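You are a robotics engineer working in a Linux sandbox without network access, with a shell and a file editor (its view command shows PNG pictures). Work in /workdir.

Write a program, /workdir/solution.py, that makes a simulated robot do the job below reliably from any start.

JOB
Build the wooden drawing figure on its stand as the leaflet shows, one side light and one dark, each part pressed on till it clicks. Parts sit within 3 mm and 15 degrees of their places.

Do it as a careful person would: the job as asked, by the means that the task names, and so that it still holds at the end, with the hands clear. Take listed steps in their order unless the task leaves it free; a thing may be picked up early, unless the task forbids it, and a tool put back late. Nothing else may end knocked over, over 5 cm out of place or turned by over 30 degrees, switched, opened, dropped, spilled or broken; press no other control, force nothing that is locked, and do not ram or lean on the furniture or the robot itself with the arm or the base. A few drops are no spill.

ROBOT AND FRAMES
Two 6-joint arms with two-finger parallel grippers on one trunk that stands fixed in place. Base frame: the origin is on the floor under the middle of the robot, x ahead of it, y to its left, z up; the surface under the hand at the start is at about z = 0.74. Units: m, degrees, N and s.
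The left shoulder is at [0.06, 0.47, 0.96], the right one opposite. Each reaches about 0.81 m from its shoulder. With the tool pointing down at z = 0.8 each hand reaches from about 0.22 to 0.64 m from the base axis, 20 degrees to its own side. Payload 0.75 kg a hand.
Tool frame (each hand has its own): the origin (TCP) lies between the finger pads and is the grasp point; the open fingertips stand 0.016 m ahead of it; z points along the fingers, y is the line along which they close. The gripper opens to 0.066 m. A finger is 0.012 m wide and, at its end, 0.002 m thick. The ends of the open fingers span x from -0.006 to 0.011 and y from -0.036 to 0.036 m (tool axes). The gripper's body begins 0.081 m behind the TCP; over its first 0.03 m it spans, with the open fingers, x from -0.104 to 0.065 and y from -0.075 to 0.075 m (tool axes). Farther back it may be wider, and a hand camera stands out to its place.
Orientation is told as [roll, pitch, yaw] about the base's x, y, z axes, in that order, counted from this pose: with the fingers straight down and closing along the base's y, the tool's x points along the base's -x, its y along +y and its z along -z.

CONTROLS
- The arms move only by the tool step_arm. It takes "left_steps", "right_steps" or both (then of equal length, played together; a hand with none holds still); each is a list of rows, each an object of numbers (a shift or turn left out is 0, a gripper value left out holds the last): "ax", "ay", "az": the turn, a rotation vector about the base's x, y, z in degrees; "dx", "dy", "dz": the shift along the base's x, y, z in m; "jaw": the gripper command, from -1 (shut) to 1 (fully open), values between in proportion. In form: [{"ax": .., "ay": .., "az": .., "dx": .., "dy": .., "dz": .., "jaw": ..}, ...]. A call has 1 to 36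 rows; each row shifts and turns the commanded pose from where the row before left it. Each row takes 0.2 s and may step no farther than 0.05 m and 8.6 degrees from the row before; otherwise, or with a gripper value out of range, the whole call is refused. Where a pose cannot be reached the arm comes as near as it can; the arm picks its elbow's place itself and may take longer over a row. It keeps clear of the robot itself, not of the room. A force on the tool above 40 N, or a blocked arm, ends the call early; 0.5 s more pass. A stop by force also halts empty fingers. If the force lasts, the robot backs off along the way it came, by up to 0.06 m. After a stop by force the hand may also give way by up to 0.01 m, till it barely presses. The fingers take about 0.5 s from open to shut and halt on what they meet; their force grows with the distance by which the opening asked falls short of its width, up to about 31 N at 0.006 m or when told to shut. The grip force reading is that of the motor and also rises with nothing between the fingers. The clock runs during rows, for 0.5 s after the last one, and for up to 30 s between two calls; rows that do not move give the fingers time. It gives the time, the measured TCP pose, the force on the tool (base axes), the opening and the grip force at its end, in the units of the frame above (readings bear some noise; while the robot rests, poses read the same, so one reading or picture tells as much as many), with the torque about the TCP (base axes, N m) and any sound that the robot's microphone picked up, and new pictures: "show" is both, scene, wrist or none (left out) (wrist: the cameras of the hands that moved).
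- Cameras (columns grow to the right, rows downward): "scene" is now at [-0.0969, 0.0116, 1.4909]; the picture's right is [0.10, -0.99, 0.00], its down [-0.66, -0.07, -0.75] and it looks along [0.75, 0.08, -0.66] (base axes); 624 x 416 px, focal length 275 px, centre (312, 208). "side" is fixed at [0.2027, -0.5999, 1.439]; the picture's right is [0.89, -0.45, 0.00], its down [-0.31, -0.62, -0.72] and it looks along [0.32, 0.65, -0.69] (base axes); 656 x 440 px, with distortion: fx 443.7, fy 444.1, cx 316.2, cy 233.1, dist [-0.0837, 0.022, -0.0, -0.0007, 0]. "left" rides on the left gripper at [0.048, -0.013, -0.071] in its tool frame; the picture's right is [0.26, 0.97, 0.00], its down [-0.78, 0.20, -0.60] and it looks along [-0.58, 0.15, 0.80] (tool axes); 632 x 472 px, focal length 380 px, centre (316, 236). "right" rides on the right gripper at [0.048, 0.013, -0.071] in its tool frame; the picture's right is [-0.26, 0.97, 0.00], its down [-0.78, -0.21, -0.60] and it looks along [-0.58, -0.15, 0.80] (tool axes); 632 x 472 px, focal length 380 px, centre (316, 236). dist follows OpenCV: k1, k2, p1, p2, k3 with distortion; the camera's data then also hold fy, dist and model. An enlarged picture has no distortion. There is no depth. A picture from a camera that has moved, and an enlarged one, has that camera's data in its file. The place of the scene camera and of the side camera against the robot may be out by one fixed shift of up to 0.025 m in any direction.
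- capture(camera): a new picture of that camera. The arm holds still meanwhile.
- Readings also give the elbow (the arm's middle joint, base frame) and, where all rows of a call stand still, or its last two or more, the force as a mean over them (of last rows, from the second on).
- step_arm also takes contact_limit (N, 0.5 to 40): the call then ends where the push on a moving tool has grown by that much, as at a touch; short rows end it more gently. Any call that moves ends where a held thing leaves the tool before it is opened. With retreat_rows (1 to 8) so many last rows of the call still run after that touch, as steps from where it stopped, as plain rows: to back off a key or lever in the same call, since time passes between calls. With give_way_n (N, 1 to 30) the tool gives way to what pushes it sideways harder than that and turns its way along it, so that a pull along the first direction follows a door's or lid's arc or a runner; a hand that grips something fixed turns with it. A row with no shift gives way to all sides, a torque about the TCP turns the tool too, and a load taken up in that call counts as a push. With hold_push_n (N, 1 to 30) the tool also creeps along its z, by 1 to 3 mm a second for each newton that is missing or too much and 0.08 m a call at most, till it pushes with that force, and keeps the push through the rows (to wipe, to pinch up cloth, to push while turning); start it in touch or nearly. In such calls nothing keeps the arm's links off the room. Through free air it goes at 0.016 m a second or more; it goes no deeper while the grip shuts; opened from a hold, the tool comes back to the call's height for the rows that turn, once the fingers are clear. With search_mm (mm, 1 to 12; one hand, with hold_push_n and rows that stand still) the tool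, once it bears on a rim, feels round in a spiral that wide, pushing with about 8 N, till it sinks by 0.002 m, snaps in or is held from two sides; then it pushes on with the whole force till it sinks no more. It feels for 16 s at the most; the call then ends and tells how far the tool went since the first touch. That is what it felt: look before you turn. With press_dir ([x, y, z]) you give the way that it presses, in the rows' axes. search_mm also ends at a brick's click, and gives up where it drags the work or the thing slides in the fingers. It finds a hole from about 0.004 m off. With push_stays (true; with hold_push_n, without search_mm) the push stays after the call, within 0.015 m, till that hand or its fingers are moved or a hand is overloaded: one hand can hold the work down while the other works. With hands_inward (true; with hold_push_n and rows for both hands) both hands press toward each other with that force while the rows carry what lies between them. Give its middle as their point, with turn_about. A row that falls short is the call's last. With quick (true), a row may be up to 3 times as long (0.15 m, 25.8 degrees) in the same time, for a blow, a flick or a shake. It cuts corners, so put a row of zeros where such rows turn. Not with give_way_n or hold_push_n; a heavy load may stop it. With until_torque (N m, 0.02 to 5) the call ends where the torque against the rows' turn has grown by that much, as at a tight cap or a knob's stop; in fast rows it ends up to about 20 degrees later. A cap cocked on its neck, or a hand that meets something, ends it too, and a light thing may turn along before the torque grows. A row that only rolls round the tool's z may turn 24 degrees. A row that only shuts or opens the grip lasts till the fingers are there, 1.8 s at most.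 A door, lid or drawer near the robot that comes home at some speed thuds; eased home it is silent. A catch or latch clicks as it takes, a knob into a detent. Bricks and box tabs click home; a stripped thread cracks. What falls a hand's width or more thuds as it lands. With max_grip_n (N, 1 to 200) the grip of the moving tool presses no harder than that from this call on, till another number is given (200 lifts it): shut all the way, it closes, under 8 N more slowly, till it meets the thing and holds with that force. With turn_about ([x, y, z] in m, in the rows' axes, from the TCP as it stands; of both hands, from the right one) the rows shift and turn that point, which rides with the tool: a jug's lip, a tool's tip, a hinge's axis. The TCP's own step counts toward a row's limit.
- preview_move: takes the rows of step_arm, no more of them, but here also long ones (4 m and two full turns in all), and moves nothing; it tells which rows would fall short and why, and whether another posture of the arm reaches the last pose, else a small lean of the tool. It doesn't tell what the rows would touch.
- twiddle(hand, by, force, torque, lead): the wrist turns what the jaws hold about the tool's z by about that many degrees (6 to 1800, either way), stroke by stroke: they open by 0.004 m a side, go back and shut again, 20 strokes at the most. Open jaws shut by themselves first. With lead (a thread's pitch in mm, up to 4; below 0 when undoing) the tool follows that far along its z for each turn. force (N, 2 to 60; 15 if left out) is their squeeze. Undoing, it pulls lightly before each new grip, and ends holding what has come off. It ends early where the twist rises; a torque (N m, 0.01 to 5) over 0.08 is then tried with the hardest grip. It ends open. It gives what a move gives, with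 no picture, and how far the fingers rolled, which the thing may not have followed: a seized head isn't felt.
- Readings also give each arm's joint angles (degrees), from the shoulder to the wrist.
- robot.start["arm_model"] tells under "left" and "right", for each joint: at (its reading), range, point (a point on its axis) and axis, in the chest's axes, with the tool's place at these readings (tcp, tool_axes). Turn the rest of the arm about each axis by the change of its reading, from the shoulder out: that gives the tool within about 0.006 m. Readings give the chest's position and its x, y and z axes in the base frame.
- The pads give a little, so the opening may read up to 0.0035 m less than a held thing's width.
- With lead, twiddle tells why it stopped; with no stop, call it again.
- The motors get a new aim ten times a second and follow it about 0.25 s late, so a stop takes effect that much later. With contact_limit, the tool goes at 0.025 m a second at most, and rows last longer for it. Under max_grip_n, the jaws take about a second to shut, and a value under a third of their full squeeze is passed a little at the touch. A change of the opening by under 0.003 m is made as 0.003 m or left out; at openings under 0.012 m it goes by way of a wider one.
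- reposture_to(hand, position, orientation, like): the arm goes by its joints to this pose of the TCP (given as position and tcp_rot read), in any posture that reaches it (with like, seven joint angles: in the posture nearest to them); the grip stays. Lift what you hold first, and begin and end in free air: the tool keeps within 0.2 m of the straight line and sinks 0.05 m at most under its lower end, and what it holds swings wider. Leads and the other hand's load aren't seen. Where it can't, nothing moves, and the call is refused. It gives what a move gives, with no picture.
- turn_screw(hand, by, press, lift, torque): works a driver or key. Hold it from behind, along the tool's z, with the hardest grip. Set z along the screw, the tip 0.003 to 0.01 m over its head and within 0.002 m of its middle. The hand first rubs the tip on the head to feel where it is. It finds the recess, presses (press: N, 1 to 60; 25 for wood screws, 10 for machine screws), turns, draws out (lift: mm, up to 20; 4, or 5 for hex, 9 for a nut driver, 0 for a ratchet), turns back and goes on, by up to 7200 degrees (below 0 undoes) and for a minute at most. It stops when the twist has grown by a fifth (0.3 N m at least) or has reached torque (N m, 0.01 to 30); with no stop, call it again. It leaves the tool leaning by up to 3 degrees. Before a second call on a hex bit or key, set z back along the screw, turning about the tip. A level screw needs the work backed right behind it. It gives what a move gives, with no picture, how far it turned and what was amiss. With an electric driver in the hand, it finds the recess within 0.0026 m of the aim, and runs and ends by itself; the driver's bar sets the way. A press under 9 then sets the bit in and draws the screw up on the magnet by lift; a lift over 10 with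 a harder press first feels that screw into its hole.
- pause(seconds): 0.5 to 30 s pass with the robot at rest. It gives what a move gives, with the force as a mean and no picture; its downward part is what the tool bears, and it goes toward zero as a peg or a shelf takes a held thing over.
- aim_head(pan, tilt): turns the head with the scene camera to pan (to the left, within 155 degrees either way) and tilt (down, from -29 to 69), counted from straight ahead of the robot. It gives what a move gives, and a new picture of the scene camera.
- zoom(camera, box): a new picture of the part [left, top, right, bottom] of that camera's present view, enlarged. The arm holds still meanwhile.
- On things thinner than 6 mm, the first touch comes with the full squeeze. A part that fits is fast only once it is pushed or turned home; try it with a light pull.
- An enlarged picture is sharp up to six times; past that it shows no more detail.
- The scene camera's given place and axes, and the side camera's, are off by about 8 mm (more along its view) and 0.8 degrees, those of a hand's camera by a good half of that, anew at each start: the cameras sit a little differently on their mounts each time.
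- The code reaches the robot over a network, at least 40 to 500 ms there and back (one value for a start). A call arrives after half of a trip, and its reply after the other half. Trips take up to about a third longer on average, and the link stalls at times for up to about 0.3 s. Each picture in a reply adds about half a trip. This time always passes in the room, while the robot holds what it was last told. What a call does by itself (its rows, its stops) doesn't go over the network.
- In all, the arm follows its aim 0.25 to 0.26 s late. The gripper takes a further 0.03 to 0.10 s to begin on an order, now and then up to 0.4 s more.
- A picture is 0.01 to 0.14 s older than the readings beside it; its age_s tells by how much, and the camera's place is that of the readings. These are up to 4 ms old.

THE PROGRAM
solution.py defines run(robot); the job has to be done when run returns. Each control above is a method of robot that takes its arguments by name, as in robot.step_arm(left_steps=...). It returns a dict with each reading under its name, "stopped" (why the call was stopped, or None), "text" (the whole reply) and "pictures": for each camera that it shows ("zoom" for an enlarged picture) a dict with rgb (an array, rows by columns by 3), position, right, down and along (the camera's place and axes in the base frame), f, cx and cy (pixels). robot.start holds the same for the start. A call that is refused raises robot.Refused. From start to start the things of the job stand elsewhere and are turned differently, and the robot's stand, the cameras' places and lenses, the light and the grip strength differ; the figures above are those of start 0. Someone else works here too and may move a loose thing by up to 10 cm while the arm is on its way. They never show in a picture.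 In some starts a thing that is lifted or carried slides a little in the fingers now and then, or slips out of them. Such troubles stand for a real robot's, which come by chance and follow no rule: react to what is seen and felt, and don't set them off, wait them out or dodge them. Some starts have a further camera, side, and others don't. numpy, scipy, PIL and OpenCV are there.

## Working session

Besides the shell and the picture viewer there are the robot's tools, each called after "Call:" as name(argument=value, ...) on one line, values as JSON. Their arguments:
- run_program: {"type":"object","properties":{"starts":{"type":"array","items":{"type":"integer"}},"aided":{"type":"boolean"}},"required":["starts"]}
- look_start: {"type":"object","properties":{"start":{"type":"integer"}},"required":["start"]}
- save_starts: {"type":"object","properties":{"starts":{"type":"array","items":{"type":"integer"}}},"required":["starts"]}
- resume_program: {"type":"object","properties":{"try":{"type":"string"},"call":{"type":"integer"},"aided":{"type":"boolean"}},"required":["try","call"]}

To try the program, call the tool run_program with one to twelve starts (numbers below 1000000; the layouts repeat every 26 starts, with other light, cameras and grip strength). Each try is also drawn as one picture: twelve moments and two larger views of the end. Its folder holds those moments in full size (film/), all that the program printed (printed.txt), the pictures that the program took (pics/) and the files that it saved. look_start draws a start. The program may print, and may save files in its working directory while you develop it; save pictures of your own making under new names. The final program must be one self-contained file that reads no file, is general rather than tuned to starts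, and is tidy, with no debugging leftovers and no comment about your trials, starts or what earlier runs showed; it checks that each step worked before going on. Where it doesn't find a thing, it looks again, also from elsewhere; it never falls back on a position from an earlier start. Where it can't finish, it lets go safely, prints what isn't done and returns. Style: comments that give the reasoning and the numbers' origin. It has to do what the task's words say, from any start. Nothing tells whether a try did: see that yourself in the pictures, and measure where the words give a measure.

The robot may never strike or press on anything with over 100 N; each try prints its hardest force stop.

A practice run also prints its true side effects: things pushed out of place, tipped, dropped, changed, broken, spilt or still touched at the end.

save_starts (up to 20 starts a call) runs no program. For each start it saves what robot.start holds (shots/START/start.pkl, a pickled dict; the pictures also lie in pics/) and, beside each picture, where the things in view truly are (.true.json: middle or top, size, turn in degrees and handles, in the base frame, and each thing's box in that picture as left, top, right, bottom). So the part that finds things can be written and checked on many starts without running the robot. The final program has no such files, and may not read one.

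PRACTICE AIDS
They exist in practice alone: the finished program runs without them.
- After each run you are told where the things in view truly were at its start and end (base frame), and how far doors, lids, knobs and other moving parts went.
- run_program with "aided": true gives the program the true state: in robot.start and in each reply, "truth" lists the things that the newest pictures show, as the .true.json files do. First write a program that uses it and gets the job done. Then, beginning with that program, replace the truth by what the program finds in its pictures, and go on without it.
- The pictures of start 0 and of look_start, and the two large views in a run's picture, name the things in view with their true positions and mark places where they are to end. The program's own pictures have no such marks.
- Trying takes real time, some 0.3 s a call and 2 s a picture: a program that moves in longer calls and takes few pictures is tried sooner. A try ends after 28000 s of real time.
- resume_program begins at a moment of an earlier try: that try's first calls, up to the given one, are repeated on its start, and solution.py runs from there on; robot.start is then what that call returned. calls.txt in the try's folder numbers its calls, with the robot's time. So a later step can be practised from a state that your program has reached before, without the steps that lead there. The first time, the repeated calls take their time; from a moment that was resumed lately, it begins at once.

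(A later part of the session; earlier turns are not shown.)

```bash
cd /workdir && cat src/f_plan.py
```

```text
# ---------------------------------------------------------------------------
# Choosing grips and ways
# ---------------------------------------------------------------------------

# Where each kind can be held: a point between the pads (mm); the bearings about its axis from which the
# hand may come (0: from +y, closing across x); how poor a hold that is for pressing it on; by how many
# degrees the fingers may close askew; how far their tips reach past the point (mm); and whether they
# close along its axis instead.
Hold = collections.namedtuple("Hold", "point bearings cost play overlap endwise", defaults=(13, 9, False))
# Wood slips on the pads at about 17 degrees. An oval that is held across its width flips unless it is met squarely.
TOUCHY = 4.5
HOLDS = {
    # A foot is pressed on with a short grip, which keeps the tips above its sole.
    "foot": [Hold((0, -10, 8.5), (90, 270), np.inf, 5), Hold((0, -12, 8.5), (0, 180), np.inf),
             Hold((0, -12, 8.5), (0, 180), 0, overlap=4.5), Hold((0, -14, 7), (90, 270), np.inf, endwise=True)],
    "shin": [Hold((0, 0, 30), (0,), 0), Hold((0, 0, 42), (0,), 1), Hold((0, 0, 20), (0,), 0.5)],
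    "thigh": [Hold((0, 0, 32), (0,), 0), Hold((0, 0, 46), (0,), 1), Hold((0, 0, 22), (0,), 0.5)],
    "upper arm": [Hold((0, 0, 26), (0,), 0), Hold((0, 0, 36), (0,), 0.7)],
    "forearm": [Hold((0, 0, 21), (0,), 0), Hold((0, 0, 28), (0,), 0.7)],
    "hand": [Hold((0, 0, 22), (0,), 0, TOUCHY), Hold((0, 0, 22), (90,), 0)],
    "head": [Hold((0, 0, 29), (0,), 0)],
    "hips": [Hold((0, 0, 9), (0,), 0, TOUCHY, 13), Hold((0, 0, 13), (90,), 0),
             Hold((-13, 0, 16), (0,), np.inf, endwise=True), Hold((13, 0, 16), (0,), np.inf, endwise=True)],
    # The chest's flanks taper by 14 degrees, which leaves little friction for pressing.
    "chest": [Hold((0, 0, 28), (0, 180), 10, TOUCHY, 13), Hold((0, 0, 22), (0, 180), 10.5, TOUCHY),
              Hold((0, 0, 50), (90, 270), 1), Hold((0, 0, 15), (), np.inf)],
    "stand": [Hold((0, 0, 120), range(0, 360, 15), 0, 5), Hold((0, 0, 140), range(0, 360, 15), 1, 5)],
}
# The ways in which the fingers may meet a part askew: the share of its lean that they ignore, and a yaw (degrees).
TWISTS = [(0, 0), (0.5, 0), (1, 0), (0, 4), (0, -4), (1, 12), (1, -12)]
# How far the hand may lean from square to the part's axis, over its pin.
LEANS = (-53, -46, -40, -28, -15, 0, 10, 20, 28, 34, 40, 46, 53, 60, 75, 90)
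# The fingers come down this much wider than the part.
CLEARANCE = 13 * MM
# The middle of what the fingertips hold, in the tool's frame.
PINCH = shift(PADS * MM, 0, 8 * MM)

# What one more carry costs, against the costs of grips and postures; and the cost of what leads nowhere.
CARRY, HOPELESS = 6, 45

Grips = collections.namedtuple("Grips", "poses widths overlaps costs plays rough")
# One carry: the part's pose before and after it, the tool's pose on the part, the part's width there,
# and how the fingers meet it (one of the twists).
Step = collections.namedtuple("Step", "cost arm start goal grip width twist touchy rough final")


@functools.cache
def skin(name, spacing):
    """Points all over a thing's surface."""
    out = []
    for piece in SHAPES[name]:
        axes = [np.linspace(low, high, int((high - low) / spacing) + 2) for low, high in zip(piece.points.min(0), piece.points.max(0))]
        grid = np.stack(np.meshgrid(*axes), -1).reshape(-1, 3)
        heights = grid @ piece.planes[:, :3].T + piece.planes[:, 3]
        shell = np.abs(heights.max(1)) < 0.6 * spacing
        out.append((grid - piece.planes[heights.argmax(1), :3] * heights.max(1, keepdims=True))[shell])
    return np.vstack(out)


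def grip_on(name, at, lean, flip, overlap=9 * MM):
    """The tool's pose on a part and the part's width there, or None if the hand doesn't fit.

    In the frame at, the fingers close along x and come from +y, leaning toward +z. Flip turns the hand over.
    """
    z, half, inner = np.array(FINGER)[[4, 2, 0]].T * MM
    along = -np.array([0, np.cos(lean * DEG), np.sin(lean * DEG)])
    T = at @ frame(along, np.cross((-1 if flip else 1, 0, 0), along)) @ shift(-PADS * MM, 0, overlap - z[-1])
    local = apply(inv(T), skin(name, 2 * MM))
    between = local[(local[:, 2] < z[-1]) & (np.abs(local[:, 0] - PADS * MM) < np.interp(local[:, 2], z, half))]
    left, right = ((side * between[:, 1] - np.interp(between[:, 2], z, inner)).max() for side in (1, -1))
    if left + right < STROKE - 3 * MM and min(piece.outside(local[::5]).min() for piece in HAND_BODY) > 10 * MM:
        return T @ shift(0, (left - right) / 2, 0), left + right, overlap
    return None


@functools.cache
def grips_on(name):
    """The grips that hold a part squarely, with their costs for pressing it on."""
    out = []
    for hold in HOLDS[kind_of(name)]:
        for bearing, lean, flip in itertools.product(hold.bearings, LEANS, (False, True)):
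            at = shift(*np.multiply(hold.point, MM)) @ rz(bearing * DEG)
            if hold.endwise:
                at = at @ rx((90 - LYING.get(kind_of(name), 90)) * DEG) @ ry(np.pi / 2)
            # A hand that leans little leaves the joint in view; unflipped, its own camera sees the joint too.
            pressing = hold.cost + ((lean - 20) / 30) ** 2 + 0.5 * flip if lean > -20 else np.inf
            if name == "stand":
                # The hand's camera has to see the stand's base.
                pressing = hold.cost + ((lean - 70) / 30) ** 2 if lean > (70 if flip else 20) else np.inf
            if (hold.overlap >= 9 and name != "stand" or pressing < np.inf) and (grip := grip_on(name, at, lean, flip, hold.overlap * MM)):
                out.append((*grip, pressing, hold.play, 0))
    return out


def rough_grips(thing):
    """Grips from all around on a part as it lies. They only serve to fetch it from where no good one reaches.

    The wider the part is between the pads, the more on the slant they meet it, and the more that costs.
    """
    points = {hold.point for hold in HOLDS[kind_of(thing.name)] if not hold.endwise}
    found = [grip_on(thing.name, inv(thing.T) @ shift(*apply(thing.T, np.multiply(point, MM))) @ rz(yaw * DEG) @ rx(np.pi / 2), *way)
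             for point in sorted(points)[:2] for yaw in range(0, 360, 10) for way in ((28, False), (40, False), (46, True))]
    found = [grip for grip in found if grip]
    return [(*grip, np.inf, 0, 6 + 10 * (grip[1] / min(other[1] for other in found) - 1)) for grip in found]


def twist_on(thing, share, yaw):
    """The turn (base axes) of one of the twists."""
    leaning = lean(thing)
    return rz(yaw * DEG) @ turn(leaning * share * (np.linalg.norm(leaning) < 30 * DEG and kind_of(thing.name) not in ROUND))


def twisted(T, twists):
    """Tool poses turned about their fingertips."""
    T = T @ PINCH
    T[..., :3, :3] = twists[..., :3, :3] @ T[..., :3, :3]
    return T @ inv(PINCH)


def opening_for(widths, twists):
    return np.minimum(widths + CLEARANCE + 20 * MM * np.abs(twists[..., 0, 1]), STROKE)


BODY_POINTS = np.vstack([piece.points for piece in HAND_BODY])


def on_robot(arm, T):
    """Whether the hand is where the robot won't let it go: at its own base or by the arm's column."""
    points = np.vstack([BODY_POINTS[::2] * (1, 0, 1), np.multiply([(0, -25, 16), (0, 25, 16), (0, -75, -85), (0, 75, -85)], MM)])
    x, y, z = np.moveaxis(points @ np.swapaxes(T[..., :3, :3], -1, -2) + (T[..., None, :3, 3] - arm.shoulder), -1, 0)
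    meets = ((x < 0.14) & (z < -0.118) | (x < 0.172) & (z < -0.18) | (np.hypot(x, y) < np.where(z < -0.07, 0.18, 0.13))).any(-1)
    for barred in arm.barred:
        meets |= (np.linalg.norm(T[..., :3, 3] - barred[:3, 3], axis=-1) < 0.03) & alike(T, barred, 18)
    return meets


def strain(arm, T):
    """The cost of postures: none in the middle of the joints' ranges, endless beyond them."""
    q = arm.joints(T)
    spare = np.minimum(q - RANGES[:, 0], RANGES[:, 1] - q)
    # The tool lies up to 6 degrees from where it is read; the straighter the wrist, the more the rolls turn for that.
    spare[..., 3::2] = (spare[..., 3::2] + 7 * DEG) * np.sin(q[..., 4:5]) - 7 * DEG
    cost = 3 * (np.clip(1 - spare / (np.array([10, 10, 30, 15, 20, 15]) * DEG), 0, 1) ** 2).sum(-1)
    cost = np.where((spare < 0).any(-1), np.nan, cost)
    fair = ~np.isnan(cost)
    fair[fair] = ~on_robot(arm, T[fair])
    return np.where(fair, cost, np.inf)


def lowest(T, points):
    return (T[..., 2, :3] @ points.T).min(-1) + T[..., 2, 3]


class Obstacles:
    """What an arm has to keep clear of, as clouds of points, and the table."""

    def __init__(self, board, things, clutter):
        self.board, self.things = board, list(things)
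        pins = apply(board.T, [(u * MM, v * MM, z * MM) for u, v in BOARD_PINS for z in (2, 5, 8)])
        self.fine = np.vstack([pins] + [apply(thing.T, skin(thing.name, 3 * MM)) for thing in self.things])
        self.coarse = np.vstack([pins, clutter] + [apply(thing.T, skin(thing.name, 8 * MM)) for thing in self.things])

    def tips(self, T, opening):
        """How far the fingertips are above the floor, with the board counted 3 mm wider."""
        corners = np.zeros(np.shape(opening) + (4, 3)) + [((PADS + x) * MM, 0, FINGER[0][0] * MM) for x in (-5.5, 5.5) * 2]
        corners[..., 1] = np.multiply.outer(np.add(opening, 2 * MM) / 2, (1, 1, -1, -1))
        corners = corners @ np.swapaxes(T[..., :3, :3], -1, -2) + T[..., None, :3, 3]
        return (corners[..., 2] - np.where(self.board.inside(corners) > -3 * MM, FLOOR, TABLE)).min(-1)

    def backed_off(self, T, opening):
        """Poses drawn back along the fingers till the tips clear the floor, and by how much."""
        back = np.clip((0.5 * MM - self.tips(T, opening)) / np.maximum(-T[..., 2, 2], 0.05), 0, None)
        T = T.copy()
        T[..., :3, 3] -= T[..., :3, 2] * back[..., None]
        return T, back

    def finger_room(self, T, opening):
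        near = self.fine[np.abs(self.fine - T[:3, 3]).max(1) < 0.1]
        local = apply(inv(T), np.vstack([near, T[:3, 3] + 1]))
        return min(piece.outside(local).min() for piece in fingers(round(opening, 3)))

    def body_room(self, arm, T, more=()):
        """The least room around hand and forearm (and more pieces in the tool's frame) at one pose."""
        local = apply(inv(T), self.coarse)
        local = np.vstack([local[np.abs(local + (0.02, 0, 0.09)).max(1) < 0.2], np.ones(3)])
        pieces = [*HAND_BODY, *more]
        room = min(piece.outside(local).min() for piece in pieces)
        room = min(room, min(lowest(T, piece.points) for piece in pieces) - FLOOR)
        elbow, wrist, _ = arm.links(arm.joints(T, anyhow=True))
        high = self.coarse[self.coarse[:, 2] > min(wrist[2], elbow[2]) - 0.08] - wrist
        share = np.clip(high @ (elbow - wrist) / FORE ** 2, 0, 1)
        return min(room, np.linalg.norm(high - share[:, None] * (elbow - wrist), axis=1).min(initial=1) - 0.04)

    def crowding(self, arm, poses, opening, least=6 * MM):
        """The cost of how near the hand comes to things along these poses.

        Fingertips are placed to a millimetre or two and may brush a loose part. The hand's body may be
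        6 mm from where it is thought to be.
        """
        body = min(self.body_room(arm, T) for T in poses)
        if body < least:
            return np.inf
        finger = min(self.finger_room(T, opening) for T in poses)
        if finger < -2 * MM:
            return np.inf
        return (max(0, 4 * MM - finger) / (2 * MM)) ** 2 + (max(0, 20 * MM - body) / (7 * MM)) ** 2

    def reaching(self, arm, T, opening):
        """The cost of the room on the way in to a grip."""
        return self.crowding(arm, [T, T @ shift(0, 0, -0.02), hover(T, 0.04), lookout(T)], opening)

    def free_spots(self, thing, keep_off, count=3):
        """That many spots on either side where a part has most room on a flat floor, away from some points; with their costs."""
        x, y = np.meshgrid(np.arange(0.30, 0.54, 0.015), np.arange(-0.40, 0.41, 0.015))
        spots = np.column_stack([x.ravel(), y.ravel(), np.zeros(x.size)])
        spots[:, 2] = self.board.floor(spots)
        size = np.linalg.norm(thing.points - thing.middle, axis=1).max()
        room = KDTree(self.coarse[self.coarse[:, 2] < FLOOR + 0.1, :2]).query(spots[:, :2])[0]
        room = np.minimum(room, np.abs(self.board.inside(spots)) + 0.01) - size
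        costs = (np.where(room > 3 * MM, (1 - ramp(room, 0, 0.035)) ** 2 * 3, np.inf)
                 + ((spots[:, 0] - 0.41) / 0.1) ** 2 + ((np.abs(spots[:, 1]) - 0.2) / 0.12) ** 2
                 + 20 * ramp(KDTree(np.array(keep_off)[:, :2]).query(spots[:, :2])[0] - size, 0.15, 0.06))
        chosen = []
        for side in [1, -1] * count:
            best = np.where(side * spots[:, 1] > 0, costs, np.inf).argmin()
            if np.isfinite(costs[best]):
                chosen.append((spots[best], costs[best]))
            costs = np.where(np.linalg.norm(spots - spots[best], axis=1) < 0.05, np.inf, costs)
        return chosen

    def vantage(self, arm, point, ways, costs):
        """The hand's pose that shows a point best, with the camera at the end of one of these ways from it."""
        # The point is to show above the picture's middle, clear of the fingers.
        T = np.array([[frame(-way, np.cross(way, (0.6, 0.8, 0.01)), point + way) @ rz(roll * DEG) @ rx(-0.25)
                       for roll in range(0, 360, 15)] for way in ways]) @ inv(arm.camera)
        far = np.abs(arm.joints(T, anyhow=True) - arm.q) @ (0.3, 0.3, 0.3, 0.2, 0.2, 0.2)
        around = self.coarse[np.linalg.norm(self.coarse - point, axis=1) > 0.03] - point

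        def extra(index):
            way = ways[index[0]]
            aside = np.linalg.norm(around - np.clip(around @ way / (way @ way), 0, 1)[:, None] * way, axis=1).min()
            room = self.body_room(arm, T[index], fingers(STROKE))
            if room < 0.025 or on_robot(arm, shift(-0.03, 0, -0.03) @ T[index]):
                return np.inf
            return 10 * ramp(aside, 0.025, 0.005) + 5 * ramp(room, 0.06, 0.025)
        index = cheapest(strain(arm, T) + far + (costs + RANDOM.uniform(0, 0.5, len(ways)))[:, None], extra, 120)[1]
        return T[index] if index else None

    def route(self, arm, goal, wanted):
        """Joint angles that lead from the arm's posture to the goal's with the room wanted; None if none do."""
        more = list(fingers(round(arm.opening, 3)))
        if arm.load:
            held = apply(arm.grip, arm.load.points) / MM
            more.append(Piece(held[ConvexHull(held).vertices], ""))
        ends = [arm.q, goal]
        poses = arm.tool(np.array(ends))
        rooms, spots, cornered = np.array([self.body_room(arm, T, more) for T in poses]), poses[:, :3, 3], on_robot(arm, poses)

        def clear(a, b):
            count = int(np.abs(b - a) @ (0.5, 0.5, 0.4, 0.2, 0.25, 0.12) / 0.02) + 2
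            for T in arm.tool(np.linspace(a, b, count))[np.argsort(np.abs(np.arange(count) % 4 - 2), kind="stable")]:
                # Near its ends, the way needs only the room that these have.
                far = np.linalg.norm(T[:3, 3] - spots, axis=1)
                need = min(wanted, *(rooms - 2 * MM + 0.15 * np.maximum(0, far - 0.06)))
                if self.body_room(arm, T, more) < need or on_robot(arm, T) and not (cornered & (far < 0.05)).any():
                    return False
            return True

        stops = [shift(0, 0, up) @ arm.tool(q) @ shift(0, 0, -back) for q in ends for up, back in ((0.06, 0), (0.04, 0.07), (0.14, 0.04))]
        stops += [shift(x, y * arm.side, z) @ rz(-arm.side * a) @ ry(b)
                  for x, y, z, a, b in RANDOM.uniform((0.22, 0.1, 0.9, -0.3, 2.0), (0.5, 0.45, 1.2, 1.5, 3.1), (14, 5))]
        nodes = np.array(ends + [q for q in arm.joints(np.array(stops)) if not np.isnan(q).any()])
        lengths = np.linalg.norm((nodes[:, None] - nodes) * (0.5, 0.5, 0.4, 0.15, 0.2, 0.08), axis=2) + 0.03
        checked = set()
        while True:
            before = dijkstra(lengths, indices=0, return_predecessors=True)[1]
            if before[1] < 0:
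                return None
            chain = [1]
            while chain[0]:
                chain.insert(0, before[chain[0]])
            for a, b in zip(chain, chain[1:]):
                if (a, b) not in checked and not clear(nodes[a], nodes[b]):
                    lengths[a, b] = lengths[b, a] = 0
                    break
                checked.add((a, b))
            else:
                return list(nodes[chain[1:]])


def lookout(T, back=0.075):
    """A pose short of T from which the camera has T's spot in view and the fingers don't hide it."""
    return T @ shift(0.15 * back, 0, -back)


def hover(T, up=0.03, back=0.0):
    return shift(0, 0, up) @ T @ shift(0, 0, -back)


def entry(T):
    """The pose from which a part is brought to its seat: clear of the figure, even if the arm is 15 mm off."""
    return hover(T, 0.03, 0.04)


def table_poses(arm, name, places, grips, obstacles, twists=np.eye(4)):
    """The tool's poses for each place and grip, their costs, and the openings on the way there."""
    T = twisted(places[..., None, :, :] @ grips.poses, twists)
    opening = opening_for(grips.widths, twists) + np.zeros(T.shape[:-2])
    down = -T[..., 2, 2]
    T, back = obstacles.backed_off(T, opening)
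    # How far the tips still reach past the part's middle. Along a slim part, a leaning fingertip's corner counts, too.
    corner = 2 * MM if kind_of(name) in ("foot", "head") else 5 * MM
    overlap = grips.overlaps - back + corner * np.minimum(np.abs(T[..., 2, 0]) / np.maximum(down, 0.05), 1)
    cost = np.full(back.shape, np.inf)
    fair = (overlap > 1.5 * MM) & (down > 0.05) & (lowest(T, BODY_POINTS) > FLOOR + 6 * MM)
    skew = np.arcsin(np.clip(T[fair][:, 2, 1], -1, 1))
    cost[fair] = (strain(arm, T[fair]) + np.minimum(strain(arm, lookout(T[fair])), 20) + (skew / (12 * DEG)) ** 2
                  + (np.clip(5.5 * MM - overlap[fair], 0, None) / (1.2 * MM)) ** 2)
    return T, cost, opening


def cheapest(guesses, extra, limit=60):
    """Goes through options by their first costs, adding the extra cost of each, till none can be cheaper.

    Gives the best total and its index.
    """
    best = np.inf, None
    for flat in np.argsort(guesses, axis=None)[:limit]:
        index = np.unravel_index(flat, guesses.shape)
        if guesses[index] >= best[0] - 0.2:
            break
        total = guesses[index] + extra(index)
        if total < best[0]:
            best = total, index
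    return best


def seat_costs(arm, name, T, holds):
    """The first costs of pressing a part on from these tool poses, given those of the holds."""
    cost = holds + np.where(lowest(T, BODY_POINTS) < FLOOR + 6 * MM, np.inf, 0)
    fair = np.isfinite(cost)
    cost[fair] += strain(arm, T[fair]) + strain(arm, entry(T[fair]))
    if name != "stand":
        # From its own side of the figure, a hand leaves the joint in view of the head and of the other
        # hand. From the other side it would have to reach past the rod.
        side = ("light" in name) - ("dark" in name) or arm.side
        across = side * unit(T[..., :2, 2])[..., 1]
        weight = 3 if kind_of(name) in LIMBS else 1
        cost += np.where(across > 0.3, np.inf, weight * (1.5 * (1 + across) + 2 * (side != arm.side)))
    return cost


def best_seat(arm, T, costs, width, obstacles, room):
    """The least cost of pressing a part on from one of these tool poses, with that much room, and its index."""
    opening = min(width + 5 * MM, STROKE)
    return cheapest(costs, lambda index: 2 * obstacles.crowding(arm, [T[index], entry(T[index])], opening, room), 12)


class Planner:
    """Plans how one part gets to one of its goals: at once, or by way of a spot where it is taken anew.

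    The obstacles are those of now, and later those that there will be when it is taken anew.
    """

    def __init__(self, arms, thing, goals, obstacles, spent, later, rough):
        self.arms, self.thing, self.obstacles, self.later, self.spent = arms, thing, obstacles, later, spent
        self.name, self.turns = thing.name, symmetries(thing.name)
        # Of the poses that look alike, the one with y uppermost comes first, as it does among the rests.
        starts = max(thing.T @ self.turns, key=lambda T: T[2, 1]) @ self.turns
        self.grips = Grips(*map(np.array, zip(*grips_on(self.name), *(rough_grips(Thing(self.name, starts[0])) if rough else []))))
        twists = [twist for twist in TWISTS if twist[0] == 0 or twist[1] or kind_of(self.name) not in ROUND]
        self.twists, self.starts = np.repeat(twists, len(starts), 0), np.tile(starts, (len(twists), 1, 1))
        turns = np.repeat([twist_on(thing, *twist) for twist in twists], len(starts), 0)
        closing = (self.starts[:, None] @ self.grips.poses)[..., :3, 1]
        askew = np.arccos(np.clip(np.einsum("jki,jil,jkl->jk", closing, turns[:, :3, :3], closing), -1, 1)) / DEG
        awkward = np.where(askew < self.grips.plays + 0.01, askew / 3 + 0.3 * self.twists.any(1)[:, None], np.inf) + self.grips.rough
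        awkward[1:, self.grips.rough > 0] = np.inf
        self.goals = (goals[:, None] @ self.turns).reshape(-1, 4, 4)
        self.takes, self.seats = {}, {}
        for arm in arms:
            T, cost, opening = table_poses(arm, self.name, self.starts, self.grips, obstacles, turns[:, None])
            cost = cost + awkward
            for side, failed in spent[self.name]:
                # Grips like one that has failed cost more.
                cost = cost + 4 * (side == arm.name) * ramp(np.einsum("...ij,ij", T[..., :3, :3], failed[:3, :3]), 2.5, 3)
            self.takes[arm] = T, cost, opening
            T = self.goals[:, None] @ self.grips.poses
            self.seats[arm] = T, seat_costs(arm, self.name, T, self.grips.costs)
        self.seat = functools.cache(self.seat)
        self.take = functools.cache(self.take)

    def seat(self, arm, k):
        """The cost of pressing the part on with this grip, and the goal for it."""
        T, cost = self.seats[arm]
        total, index = best_seat(arm, T[:, k], cost[:, k], self.grips.widths[k], self.later, 12 * MM)
        return total, self.goals[index] if index else None

    def take(self, arm, j, k):
        T, _, opening = self.takes[arm]
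        return self.obstacles.reaching(arm, T[j, k], opening[j, k])

    def step(self, cost, arm, j, k, goal, final):
        return Step(cost, arm, self.starts[j], goal, self.grips.poses[k], self.grips.widths[k], self.twists[j],
                    self.grips.plays[k] == TOUCHY, self.grips.rough[k] > 0, final)

    def sway(self, arm, starts, ends):
        """The cost of how far the stand tilts halfway between tool poses for each grip: tilted, it spins round its rod."""
        if self.name != "stand":
            return 0
        halfway = arm.tool((arm.joints(starts, anyhow=True) + arm.joints(ends, anyhow=True)) / 2)
        return (np.arccos(np.clip((halfway @ inv(self.grips.poses))[..., 2, 2], -1, 1)) / (8 * DEG)) ** 2

    def direct(self):
        """The best step that takes the part straight to its goal, or None."""
        steps = []
        for arm in self.arms:
            T, cost, _ = self.takes[arm]
            least = self.seats[arm][1].min(0)

            def extra(index):
                seat = self.seat(arm, index[1])[0]
                return seat if np.isinf(seat) else seat - least[index[1]] + self.take(arm, *index)
            total, index = cheapest(cost + least + self.sway(arm, T, self.seats[arm][0][0]), extra, 150)
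            if index:
                steps.append(self.step(total, arm, *index, self.seat(arm, index[1])[1], True))
        return min(steps, key=lambda step: step.cost, default=None)

    def by_way_of(self, places, costs, doubt):
        """The best step that puts the part down at one of these places, or None.

        Its cost counts the carries after it. Those after the next count by the doubt, as nothing is known of the room for them.
        """
        places = places[:, None] @ (self.turns[:1] if kind_of(self.name) in ROUND else self.turns)
        there = {arm: table_poses(arm, self.name, places, self.grips, self.obstacles) for arm in self.arms}
        # Costs by place, arm, symmetry and grip; and by arm and grip, of going on from such a hold.
        touch = np.stack([there[arm][1] for arm in self.arms], 1) + self.grips.rough
        onward = np.array([[[self.seat(arm, k)[0] if usable else np.inf for k, usable in enumerate(row)]]
                           for arm, row in zip(self.arms, np.isfinite(touch).any((0, 2)))])
        onward = onward + np.stack([self.sway(arm, there[arm][0], self.seats[arm][0][0]) + np.zeros_like(there[arm][1])
                                    for arm in self.arms], 1)
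        for _ in range(2):
            worth = costs + (touch + onward).min((1, 2, 3))
            onward = np.minimum(onward, doubt * CARRY + (touch + worth[:, None, None, None]).min((0, 2))[:, None])
        ahead = touch + onward
        # A part may be moved just to get it out of the way, while its own seat is still blocked.
        least = np.minimum(ahead.min((1, 2, 3)), HOPELESS)

        @functools.cache
        def go_on(p):
            def extra(index):
                T, _, opening = there[self.arms[index[0]]]
                return self.later.reaching(self.arms[index[0]], T[p][index[1:]], opening[p][index[1:]])
            return min(cheapest(ahead[p], extra, 8)[0], HOPELESS) - least[p]

        # A rough hold may leave the part anyhow between the fingers, so it is only put down as it lay.
        upset = np.where((places[..., 2, :3] @ self.starts[0, 2, :3] < 0.8)[..., None] & (self.grips.rough > 0), np.inf, 0)
        steps = []
        for arm in self.arms:
            cost, (put, put_cost, opening) = self.takes[arm][1], there[arm]
            usable = np.isfinite(put_cost).any((0, 1))
            # For each grip, the cost of the best way to take the part with it, and that way.
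            first, best = np.full(cost.shape[1], np.inf), np.zeros(cost.shape[1], int)
            for flat in np.argsort(np.where(usable, cost, np.inf), axis=None)[:200]:
                j, k = np.unravel_index(flat, cost.shape)
                if usable[k] and np.isfinite(cost[j, k]) and np.isinf(first[k]):
                    first[k], best[k] = cost[j, k] + self.take(arm, j, k), j
            carry = first + put_cost + upset + self.sway(arm, self.takes[arm][0][best, np.arange(len(best))], put)
            total, index = cheapest(carry + (costs + least)[:, None, None],
                                    lambda index: go_on(index[0]) + self.obstacles.reaching(arm, put[index], opening[index]), 200)
            if index:
                p, j, k = index
                steps.append(self.step(total, arm, best[k], k, places[p, j], False))
        return min(steps, key=lambda step: step.cost, default=None)
```

```bash
cd /workdir && cat src/g_cell.py
```

```text
# ---------------------------------------------------------------------------
# Seeing and moving among the things
# ---------------------------------------------------------------------------

def log(*words):
    pass


class Cell:
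    """The robot and what it knows of the table.

    Things are kept in one frame, that of the scene camera's survey. Each hand picture tells anew where
    that hand is in it, so that the arms' own errors drop out.
    """

    def __init__(self, robot):
        self.link = Link(robot)
        self.arms = [Arm(self.link, "left"), Arm(self.link, "right")]
        # The things by name, and the names of those that are in their places, the stand first.
        self.things, self.built = {}, []
        self.board, self.clutter, self.hints = None, np.zeros((0, 3)), np.zeros((0, 3))
        self.scene, self.scene_fix = None, np.eye(4)
        # By name: the grips tried on a thing where it lies, and how often it was put down. Names of
        # the parts that will stay in reach beside the figure, and of those that the last survey missed.
        self.spent, self.moved = collections.defaultdict(list), collections.Counter()
        self.in_reach, self.lost = set(), set()
        # Finds that didn't bear a closer look.
        self.decoys = []

    @property
    def figure(self):
        return [self.things[name] for name in self.built]

    @property
    def loose(self):
        return [thing for thing in self.things.values() if thing not in self.figure]

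    @property
    def to_do(self):
        return [name for name in ORDER if name not in self.built]

    @property
    def missing(self):
        return [name for name in SHAPES if name not in [*self.things, *(arm.load.name for arm in self.arms if arm.load)]]

    def forget(self, name):
        self.decoys.append(self.things.pop(name))

    def figure_slack(self, shifts, turns):
        """The stand slides on the board under a push of some 5 N, with all that is on it."""
        return Slack(self.figure, self.things["stand"].T, (shifts, shifts, 0.3), (0.1, 0.1, turns))

    def obstacles(self, *but):
        """What stands on the table. An arm that is left out has the other arm in its way, too."""
        others = [other.cloud() for other in self.arms if other not in but and any(arm in but for arm in self.arms)]
        return Obstacles(self.board, [thing for thing in self.things.values() if thing not in but],
                         np.vstack([self.clutter, *others]))

    def other(self, arm):
        return self.arms[arm is self.arms[0]]

    def home(self, arm):
        """A pose that leaves the whole table in the scene camera's view and the other arm free."""
        return shift(*arm.shoulder + (0.22, 0.04 * arm.side, 0.1)) @ ry(np.pi)

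    def travel(self, arm, T):
        """Takes a hand to T through free air, after the other one has gone home."""
        self.park(self.other(arm))
        self.go(arm, T)

    def park(self, arm):
        if gap(arm.where(), self.home(arm))[0] > 0.05:
            self.go(arm, self.home(arm))

    def go(self, arm, T):
        obstacles, goal = self.obstacles(arm), arm.joints(T, anyhow=True)
        route = obstacles.route(arm, goal, 0.025) or obstacles.route(arm, goal, 0.01)
        if route is None:
            raise Setback(f"the {arm.name} arm has no clear way")
        path, before = [], arm.q
        for q in route:
            arm.recall(q)
            q = arm.joints(arm.reading(arm.tool(q)), anyhow=True)
            # A row at rest keeps the trailing arm from cutting the corner.
            path += [q + arm.lag(q, np.sign(q - before))] * 2
            before = q
        # Under the stand's weight, fast joints rub so hard that it reads as a blow.
        arm.drive(path, 0.45 if arm.weight else 1)

    def calibrate(self, arm, picture):
        """Finds where a hand's camera sits from the fingertips in its picture. Tells whether these showed."""
        view = View(picture)
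        view.T = arm.mount.copy()
        tips = Thing("fingertips", np.eye(4), fingers(round(arm.opening, 4), 4))
        fit([view], [tips], [Slack([view], view.T, (3, 3, 5), 0.3)], (9, 7, 5, 4, 3, 2, 1, 0.7))
        log("calibrated", arm.name, tips.score, (view.T[:3, 3] - arm.mount[:3, 3]) / MM)
        if tips.score > 0.35:
            arm.camera = view.T
        return tips.score > 0.35

    def scene_view(self, box):
        view = View(self.link("zoom", camera="scene", box=[float(edge) for edge in box])["pictures"]["zoom"])
        view.T = self.scene_fix @ view.T
        return view

    def scene_zoom(self, point, times=6):
        """An enlarged scene picture around a point."""
        size = self.scene.size / times
        corner = np.clip(self.scene.project(apply(inv(self.scene_fix), point))[0] - size / 2, 0, self.scene.size - size)
        return self.scene_view([*corner, *corner + size])

    def scene_tiles(self):
        """Enlarged scene pictures that cover the table, at about 1.5 pixels a millimetre."""
        size, views = self.scene.size / 5.2, []
        x, y = np.meshgrid(*(np.linspace(low, high, 30) for low, high in AREA + [[0.02, -0.02], [0.04, -0.04]]))
        pixels = self.scene.project(np.column_stack([x.ravel(), y.ravel(), np.full(x.size, FLOOR)]))[0]

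        def corners(values, span, limit):
            low, high = max(values.min(), 0), min(values.max(), limit)
            return np.clip(np.linspace(low, high - span, int(np.ceil((high - low) / span / 0.97))), 0, limit - span)

        for top in corners(pixels[:, 1], size[1], self.scene.size[1]):
            band = pixels[(pixels[:, 1] >= top) & (pixels[:, 1] <= top + size[1])]
            views += [self.scene_view([left, top, left + size[0], top + size[1]])
                      for left in corners(band[:, 0], size[0], self.scene.size[0])]
        return views

    def begin(self):
        """Measures the cameras, finds board and parts, and brings the survey's frame onto the arms'."""
        firsts = [(arm, arm.T, self.link.start["pictures"][arm.name]) for arm in self.arms]
        for arm, T, picture in firsts:
            self.calibrate(arm, picture)
            arm.anchor(arm.joints(self.home(arm)))
        for pan, tilt in ((0, 50), (15, 45), (-15, 55)):
            self.scene = View(self.link("aim_head", pan=pan, tilt=tilt)["pictures"]["scene"])
            views = self.scene_tiles()
            if board := TopView(views).find_board():
                self.board = board
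                break
        else:
            raise Setback("the kit's board is not in sight")
        before = views[0].T
        level(views, self.board)
        self.scene_fix = views[0].T @ inv(before)
        self.survey(views)
        offsets = []
        for arm, T, picture in firsts:
            view, hand, shown = self.look(arm, 0.06, picture)
            if len(shown) > 2:
                offsets.append(arm.off * (1, 1, 0))
                if self.missing:
                    self.take_stock(TopView([view], [hand]))
            arm.note_pose(arm.tool(arm.aim))
        if offsets:
            back = shift(*-np.mean(offsets, axis=0))
            for thing in [self.board, *self.things.values()]:
                thing.T = back @ thing.T
            self.clutter, self.scene_fix = apply(back, self.clutter), back @ self.scene_fix
            for arm in self.arms:
                arm.off, arm.sightings = apply(back, arm.off), []
        if self.missing:
            self.seek(self.missing)

    def take_stock(self, top):
        """Checks the loose things against a view from above, and seeks all others in what is left over."""
        sure = self.figure
        shows = top.seen & (sum((top.cover(thing) for thing in sure), np.zeros(top.seen.shape)) == 0)
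        unseen, doubtful = [], []
        for thing in [thing for thing in self.things.values() if thing not in sure]:
            mask, T = top.cover(thing) > 0, thing.T
            if shows[mask].sum() <= 0.75 * mask.sum():
                unseen.append(thing)
            elif top.judge(thing, self.board, [other for other in self.things.values() if other is not thing], (3, 2, 1.5, 1)) > CONVINCING:
                sure = sure + [thing]
            else:
                thing.T = T
                doubtful.append(thing)
        held = [arm.load for arm in self.arms if arm.load]
        sought = [name for name in SHAPES if name not in [thing.name for thing in sure + held]]
        found = top.find(sought, self.board, sure + unseen, self.decoys)
        for thing in unseen:
            # A thing that is believed to lie out of view only gives way to a clear find.
            if thing.name in found and found[thing.name].merit < max(CONVINCING, thing.merit - 0.1):
                del found[thing.name]
        for thing in doubtful:
            if top.likeness(thing) < 0.3 or any(np.linalg.norm(other.centre - thing.centre) < 0.012 for other in found.values()):
                del self.things[thing.name]
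        self.things.update(found)
        log("stock", "doubtful", [t.name for t in doubtful], *[f"{n}:{t.merit:.2f}" for n, t in found.items()], "MISSING", self.missing)

    def follow_figure(self):
        """Finds the figure in a scene picture if it has been pushed. Gives that picture's view."""
        start, tried = [thing.T for thing in self.figure], []
        at = self.figure[0].centre
        view = self.scene_zoom((at + self.figure[-1].centre) / 2, 3)
        screens = self.loose + [Thing("body", arm.where(), HAND_BODY + fingers(round(arm.opening, 2))) for arm in self.arms]
        for yaw in (None, 0, 15, -15, 35, -35):
            if yaw is not None:
                slack = self.figure_slack(10, 10)
                slack.move(np.r_[0, 0, 0, 0, 0, yaw * DEG])
                pixel = view.project(at + search([view], self.figure, [], 0.11))[0]
                slack.move(np.r_[(view.on_plane(pixel, at[2]) - at) @ slack.hinge[:3, :3], 0, 0, 0])
            fit([view], self.figure, [self.figure_slack(5, 8), Slack([view], shift(*at), 0.3, 0.3)], (6, 4, 3, 2, 1.5, 1), screens)
            tried.append((mean_score(self.figure), [thing.T for thing in self.figure]))
            log("figure", view, self.figure, screens, yaw, tried[-1][0], self.figure[0].T[:3, 3] / MM, rotvec(self.figure[0].T) / DEG)
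            for thing, T in zip(self.figure, start):
                thing.T = T
            if tried[-1][0] > 0.55:
                break
        score, poses = max(tried, key=lambda entry: entry[0])
        # Small differences are left to the closer looks.
        if score > 0.45 and np.any(np.greater(gap(poses[0], start[0]), (4 * MM, 4 * DEG))):
            for thing, T in zip(self.figure, poses):
                thing.T = T
        return view

    def check_figure(self):
        """Forgets parts that have come off the figure."""
        view = self.follow_figure()
        fit([view], self.figure, [Slack([view], shift(*self.figure[0].centre), 4, 0.5)], (4, 3, 2, 1.5, 1), self.loose)
        log("check", view, self.figure, self.loose)
        for thing in self.figure[:0:-1] * int(mean_score(self.figure) > 0.4):
            if thing.seen > 25 and thing.score < 0.2 and not any(thing.name in bearers_of(name) for name in self.built):
                self.built.remove(thing.name)
                del self.things[thing.name]
        self.link.snaps = min(self.link.snaps, len(self.built) - 1)

    def survey(self, views=None):
        """Takes stock with the scene camera. Notes where missing parts may be: unexplained wood, or behind the figure."""
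        if not views:
            for arm in self.arms:
                self.park(arm)
        top = TopView(views or self.scene_tiles())
        if len(self.built) > 1:
            self.check_figure()
        else:
            # A bare stand is sought anew, as its outline alone doesn't tell its turn.
            self.built.clear()
            self.things.pop("stand", None)
        self.take_stock(top)
        self.lost = set(self.missing)
        self.clutter = top.clutter(self.board, self.things.values())
        left = top.wood > 0.5
        for thing in self.loose:
            left &= cv2.dilate(top.cover(thing), np.ones((7, 7))) == 0
        self.hints = top.grid[left & (self.board.inside(top.grid) > -0.1)][::20]

    def seek(self, names):
        """Looks for things from close above, all over the table, the likeliest spots first."""
        spots = np.array([(x, y, FLOOR) for x in (0.34, 0.57) for y in (-0.38, -0.19, 0, 0.19, 0.38)])
        spots[:, :2] += RANDOM.uniform(-0.03, 0.03, (len(spots), 2))
        ways = np.array([(x, y, z) for x in (-0.14, -0.07, 0) for y in (-0.08, 0, 0.08) for z in (0.24, 0.3)])
        while len(spots) and set(names) & set(self.missing):
            near = np.linalg.norm(spots[:, None] - self.hints, axis=2) < 0.13
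            best = near.sum(1).argmax()
            arm = self.arms[int(spots[best, 1] < 0)]
            T = self.obstacles().vantage(arm, spots[best], ways, 15 * np.linalg.norm(ways[:, :2], axis=1))
            spots, self.hints = np.delete(spots, best, 0), self.hints[~near[best]]
            if T is not None:
                self.travel(arm, T)
                view, hand, _ = self.look(arm, 0.03)
                self.take_stock(TopView([view], [hand]))

    def hand_view(self, arm, picture=None):
        """A picture from a hand, and that hand as a thing, both where the hand is believed to be."""
        view = View(picture or self.link("capture", camera=arm.name)["pictures"][arm.name])
        arm.note_pose(view.T @ inv(arm.mount))
        hand = Thing("hand", arm.where(), fingers(round(arm.opening, 3)))
        view.T = hand.T @ arm.camera
        return view, hand

    def look(self, arm, reach, picture=None):
        """Finds a hand's place, and that of the things near it, from its picture.

        The hand may be off by about reach. Gives the picture's view, the hand, and the things that showed.
        """
        view, hand = self.hand_view(arm, picture)
        screens = [hand] + ([Thing(arm.load.name, hand.T @ arm.grip)] if arm.load else [])
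        rig = [view, *screens]
        things = [thing for thing in self.things.values() if view.holds(view.project(thing.centre)[0], -20)
                  and 0.03 < view.project(thing.centre)[1] < view.T[2, 3] - TABLE + 0.25]
        before = {thing: thing.T for thing in things + self.figure}
        slack = Slack(rig, hand.T, max(2, reach / MM / 3), 2.5 if reach else 1)
        if reach:
            slack.move(np.r_[-search([view], things, [], reach) @ hand.T[:3, :3], 0, 0, 0])
            fit([view], things + [self.board], [slack], (10, 8, 6, 5, 4, 3), screens)
        # Board, figure and parts share out what they disagree.
        free = [lying_slack(thing, 2.5, 5) for thing in things if thing not in self.figure]
        free.append(Slack([self.board], self.board.T, (1.5, 1.5, 0.01), (0.001, 0.001, 0.2)))
        if self.figure:
            free.append(self.figure_slack(1.5, 1))
        fit([view], things + [self.board], [slack] + free, (4, 3, 2, 1.5, 1) if reach else (3, 2, 1.5, 1), screens)
        for thing in things:
            if (len(facets(thing)) > 1 and thing.seen > 20 and view.project(thing.centre)[1] < 0.22
                    and np.linalg.norm(lean(thing)) < 18 * DEG):
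                tell_facet(view, thing, [*screens, *(other for other in things if other is not thing)])
        shown = [thing for thing in things if thing.score > 0.45]
        kept = shown + (self.figure if set(self.figure) & set(shown) else [])
        for thing, T in before.items():
            if thing not in kept:
                thing.T = T
            elif thing not in self.figure:
                self.board.bear(thing, view.T[:3, 3])
        if shown:
            arm.seen_at(hand.T)
        log("look", arm.name, view, things + [self.board], screens, arm.off / MM, rotvec(arm.askew) / DEG)
        return view, hand, shown
```

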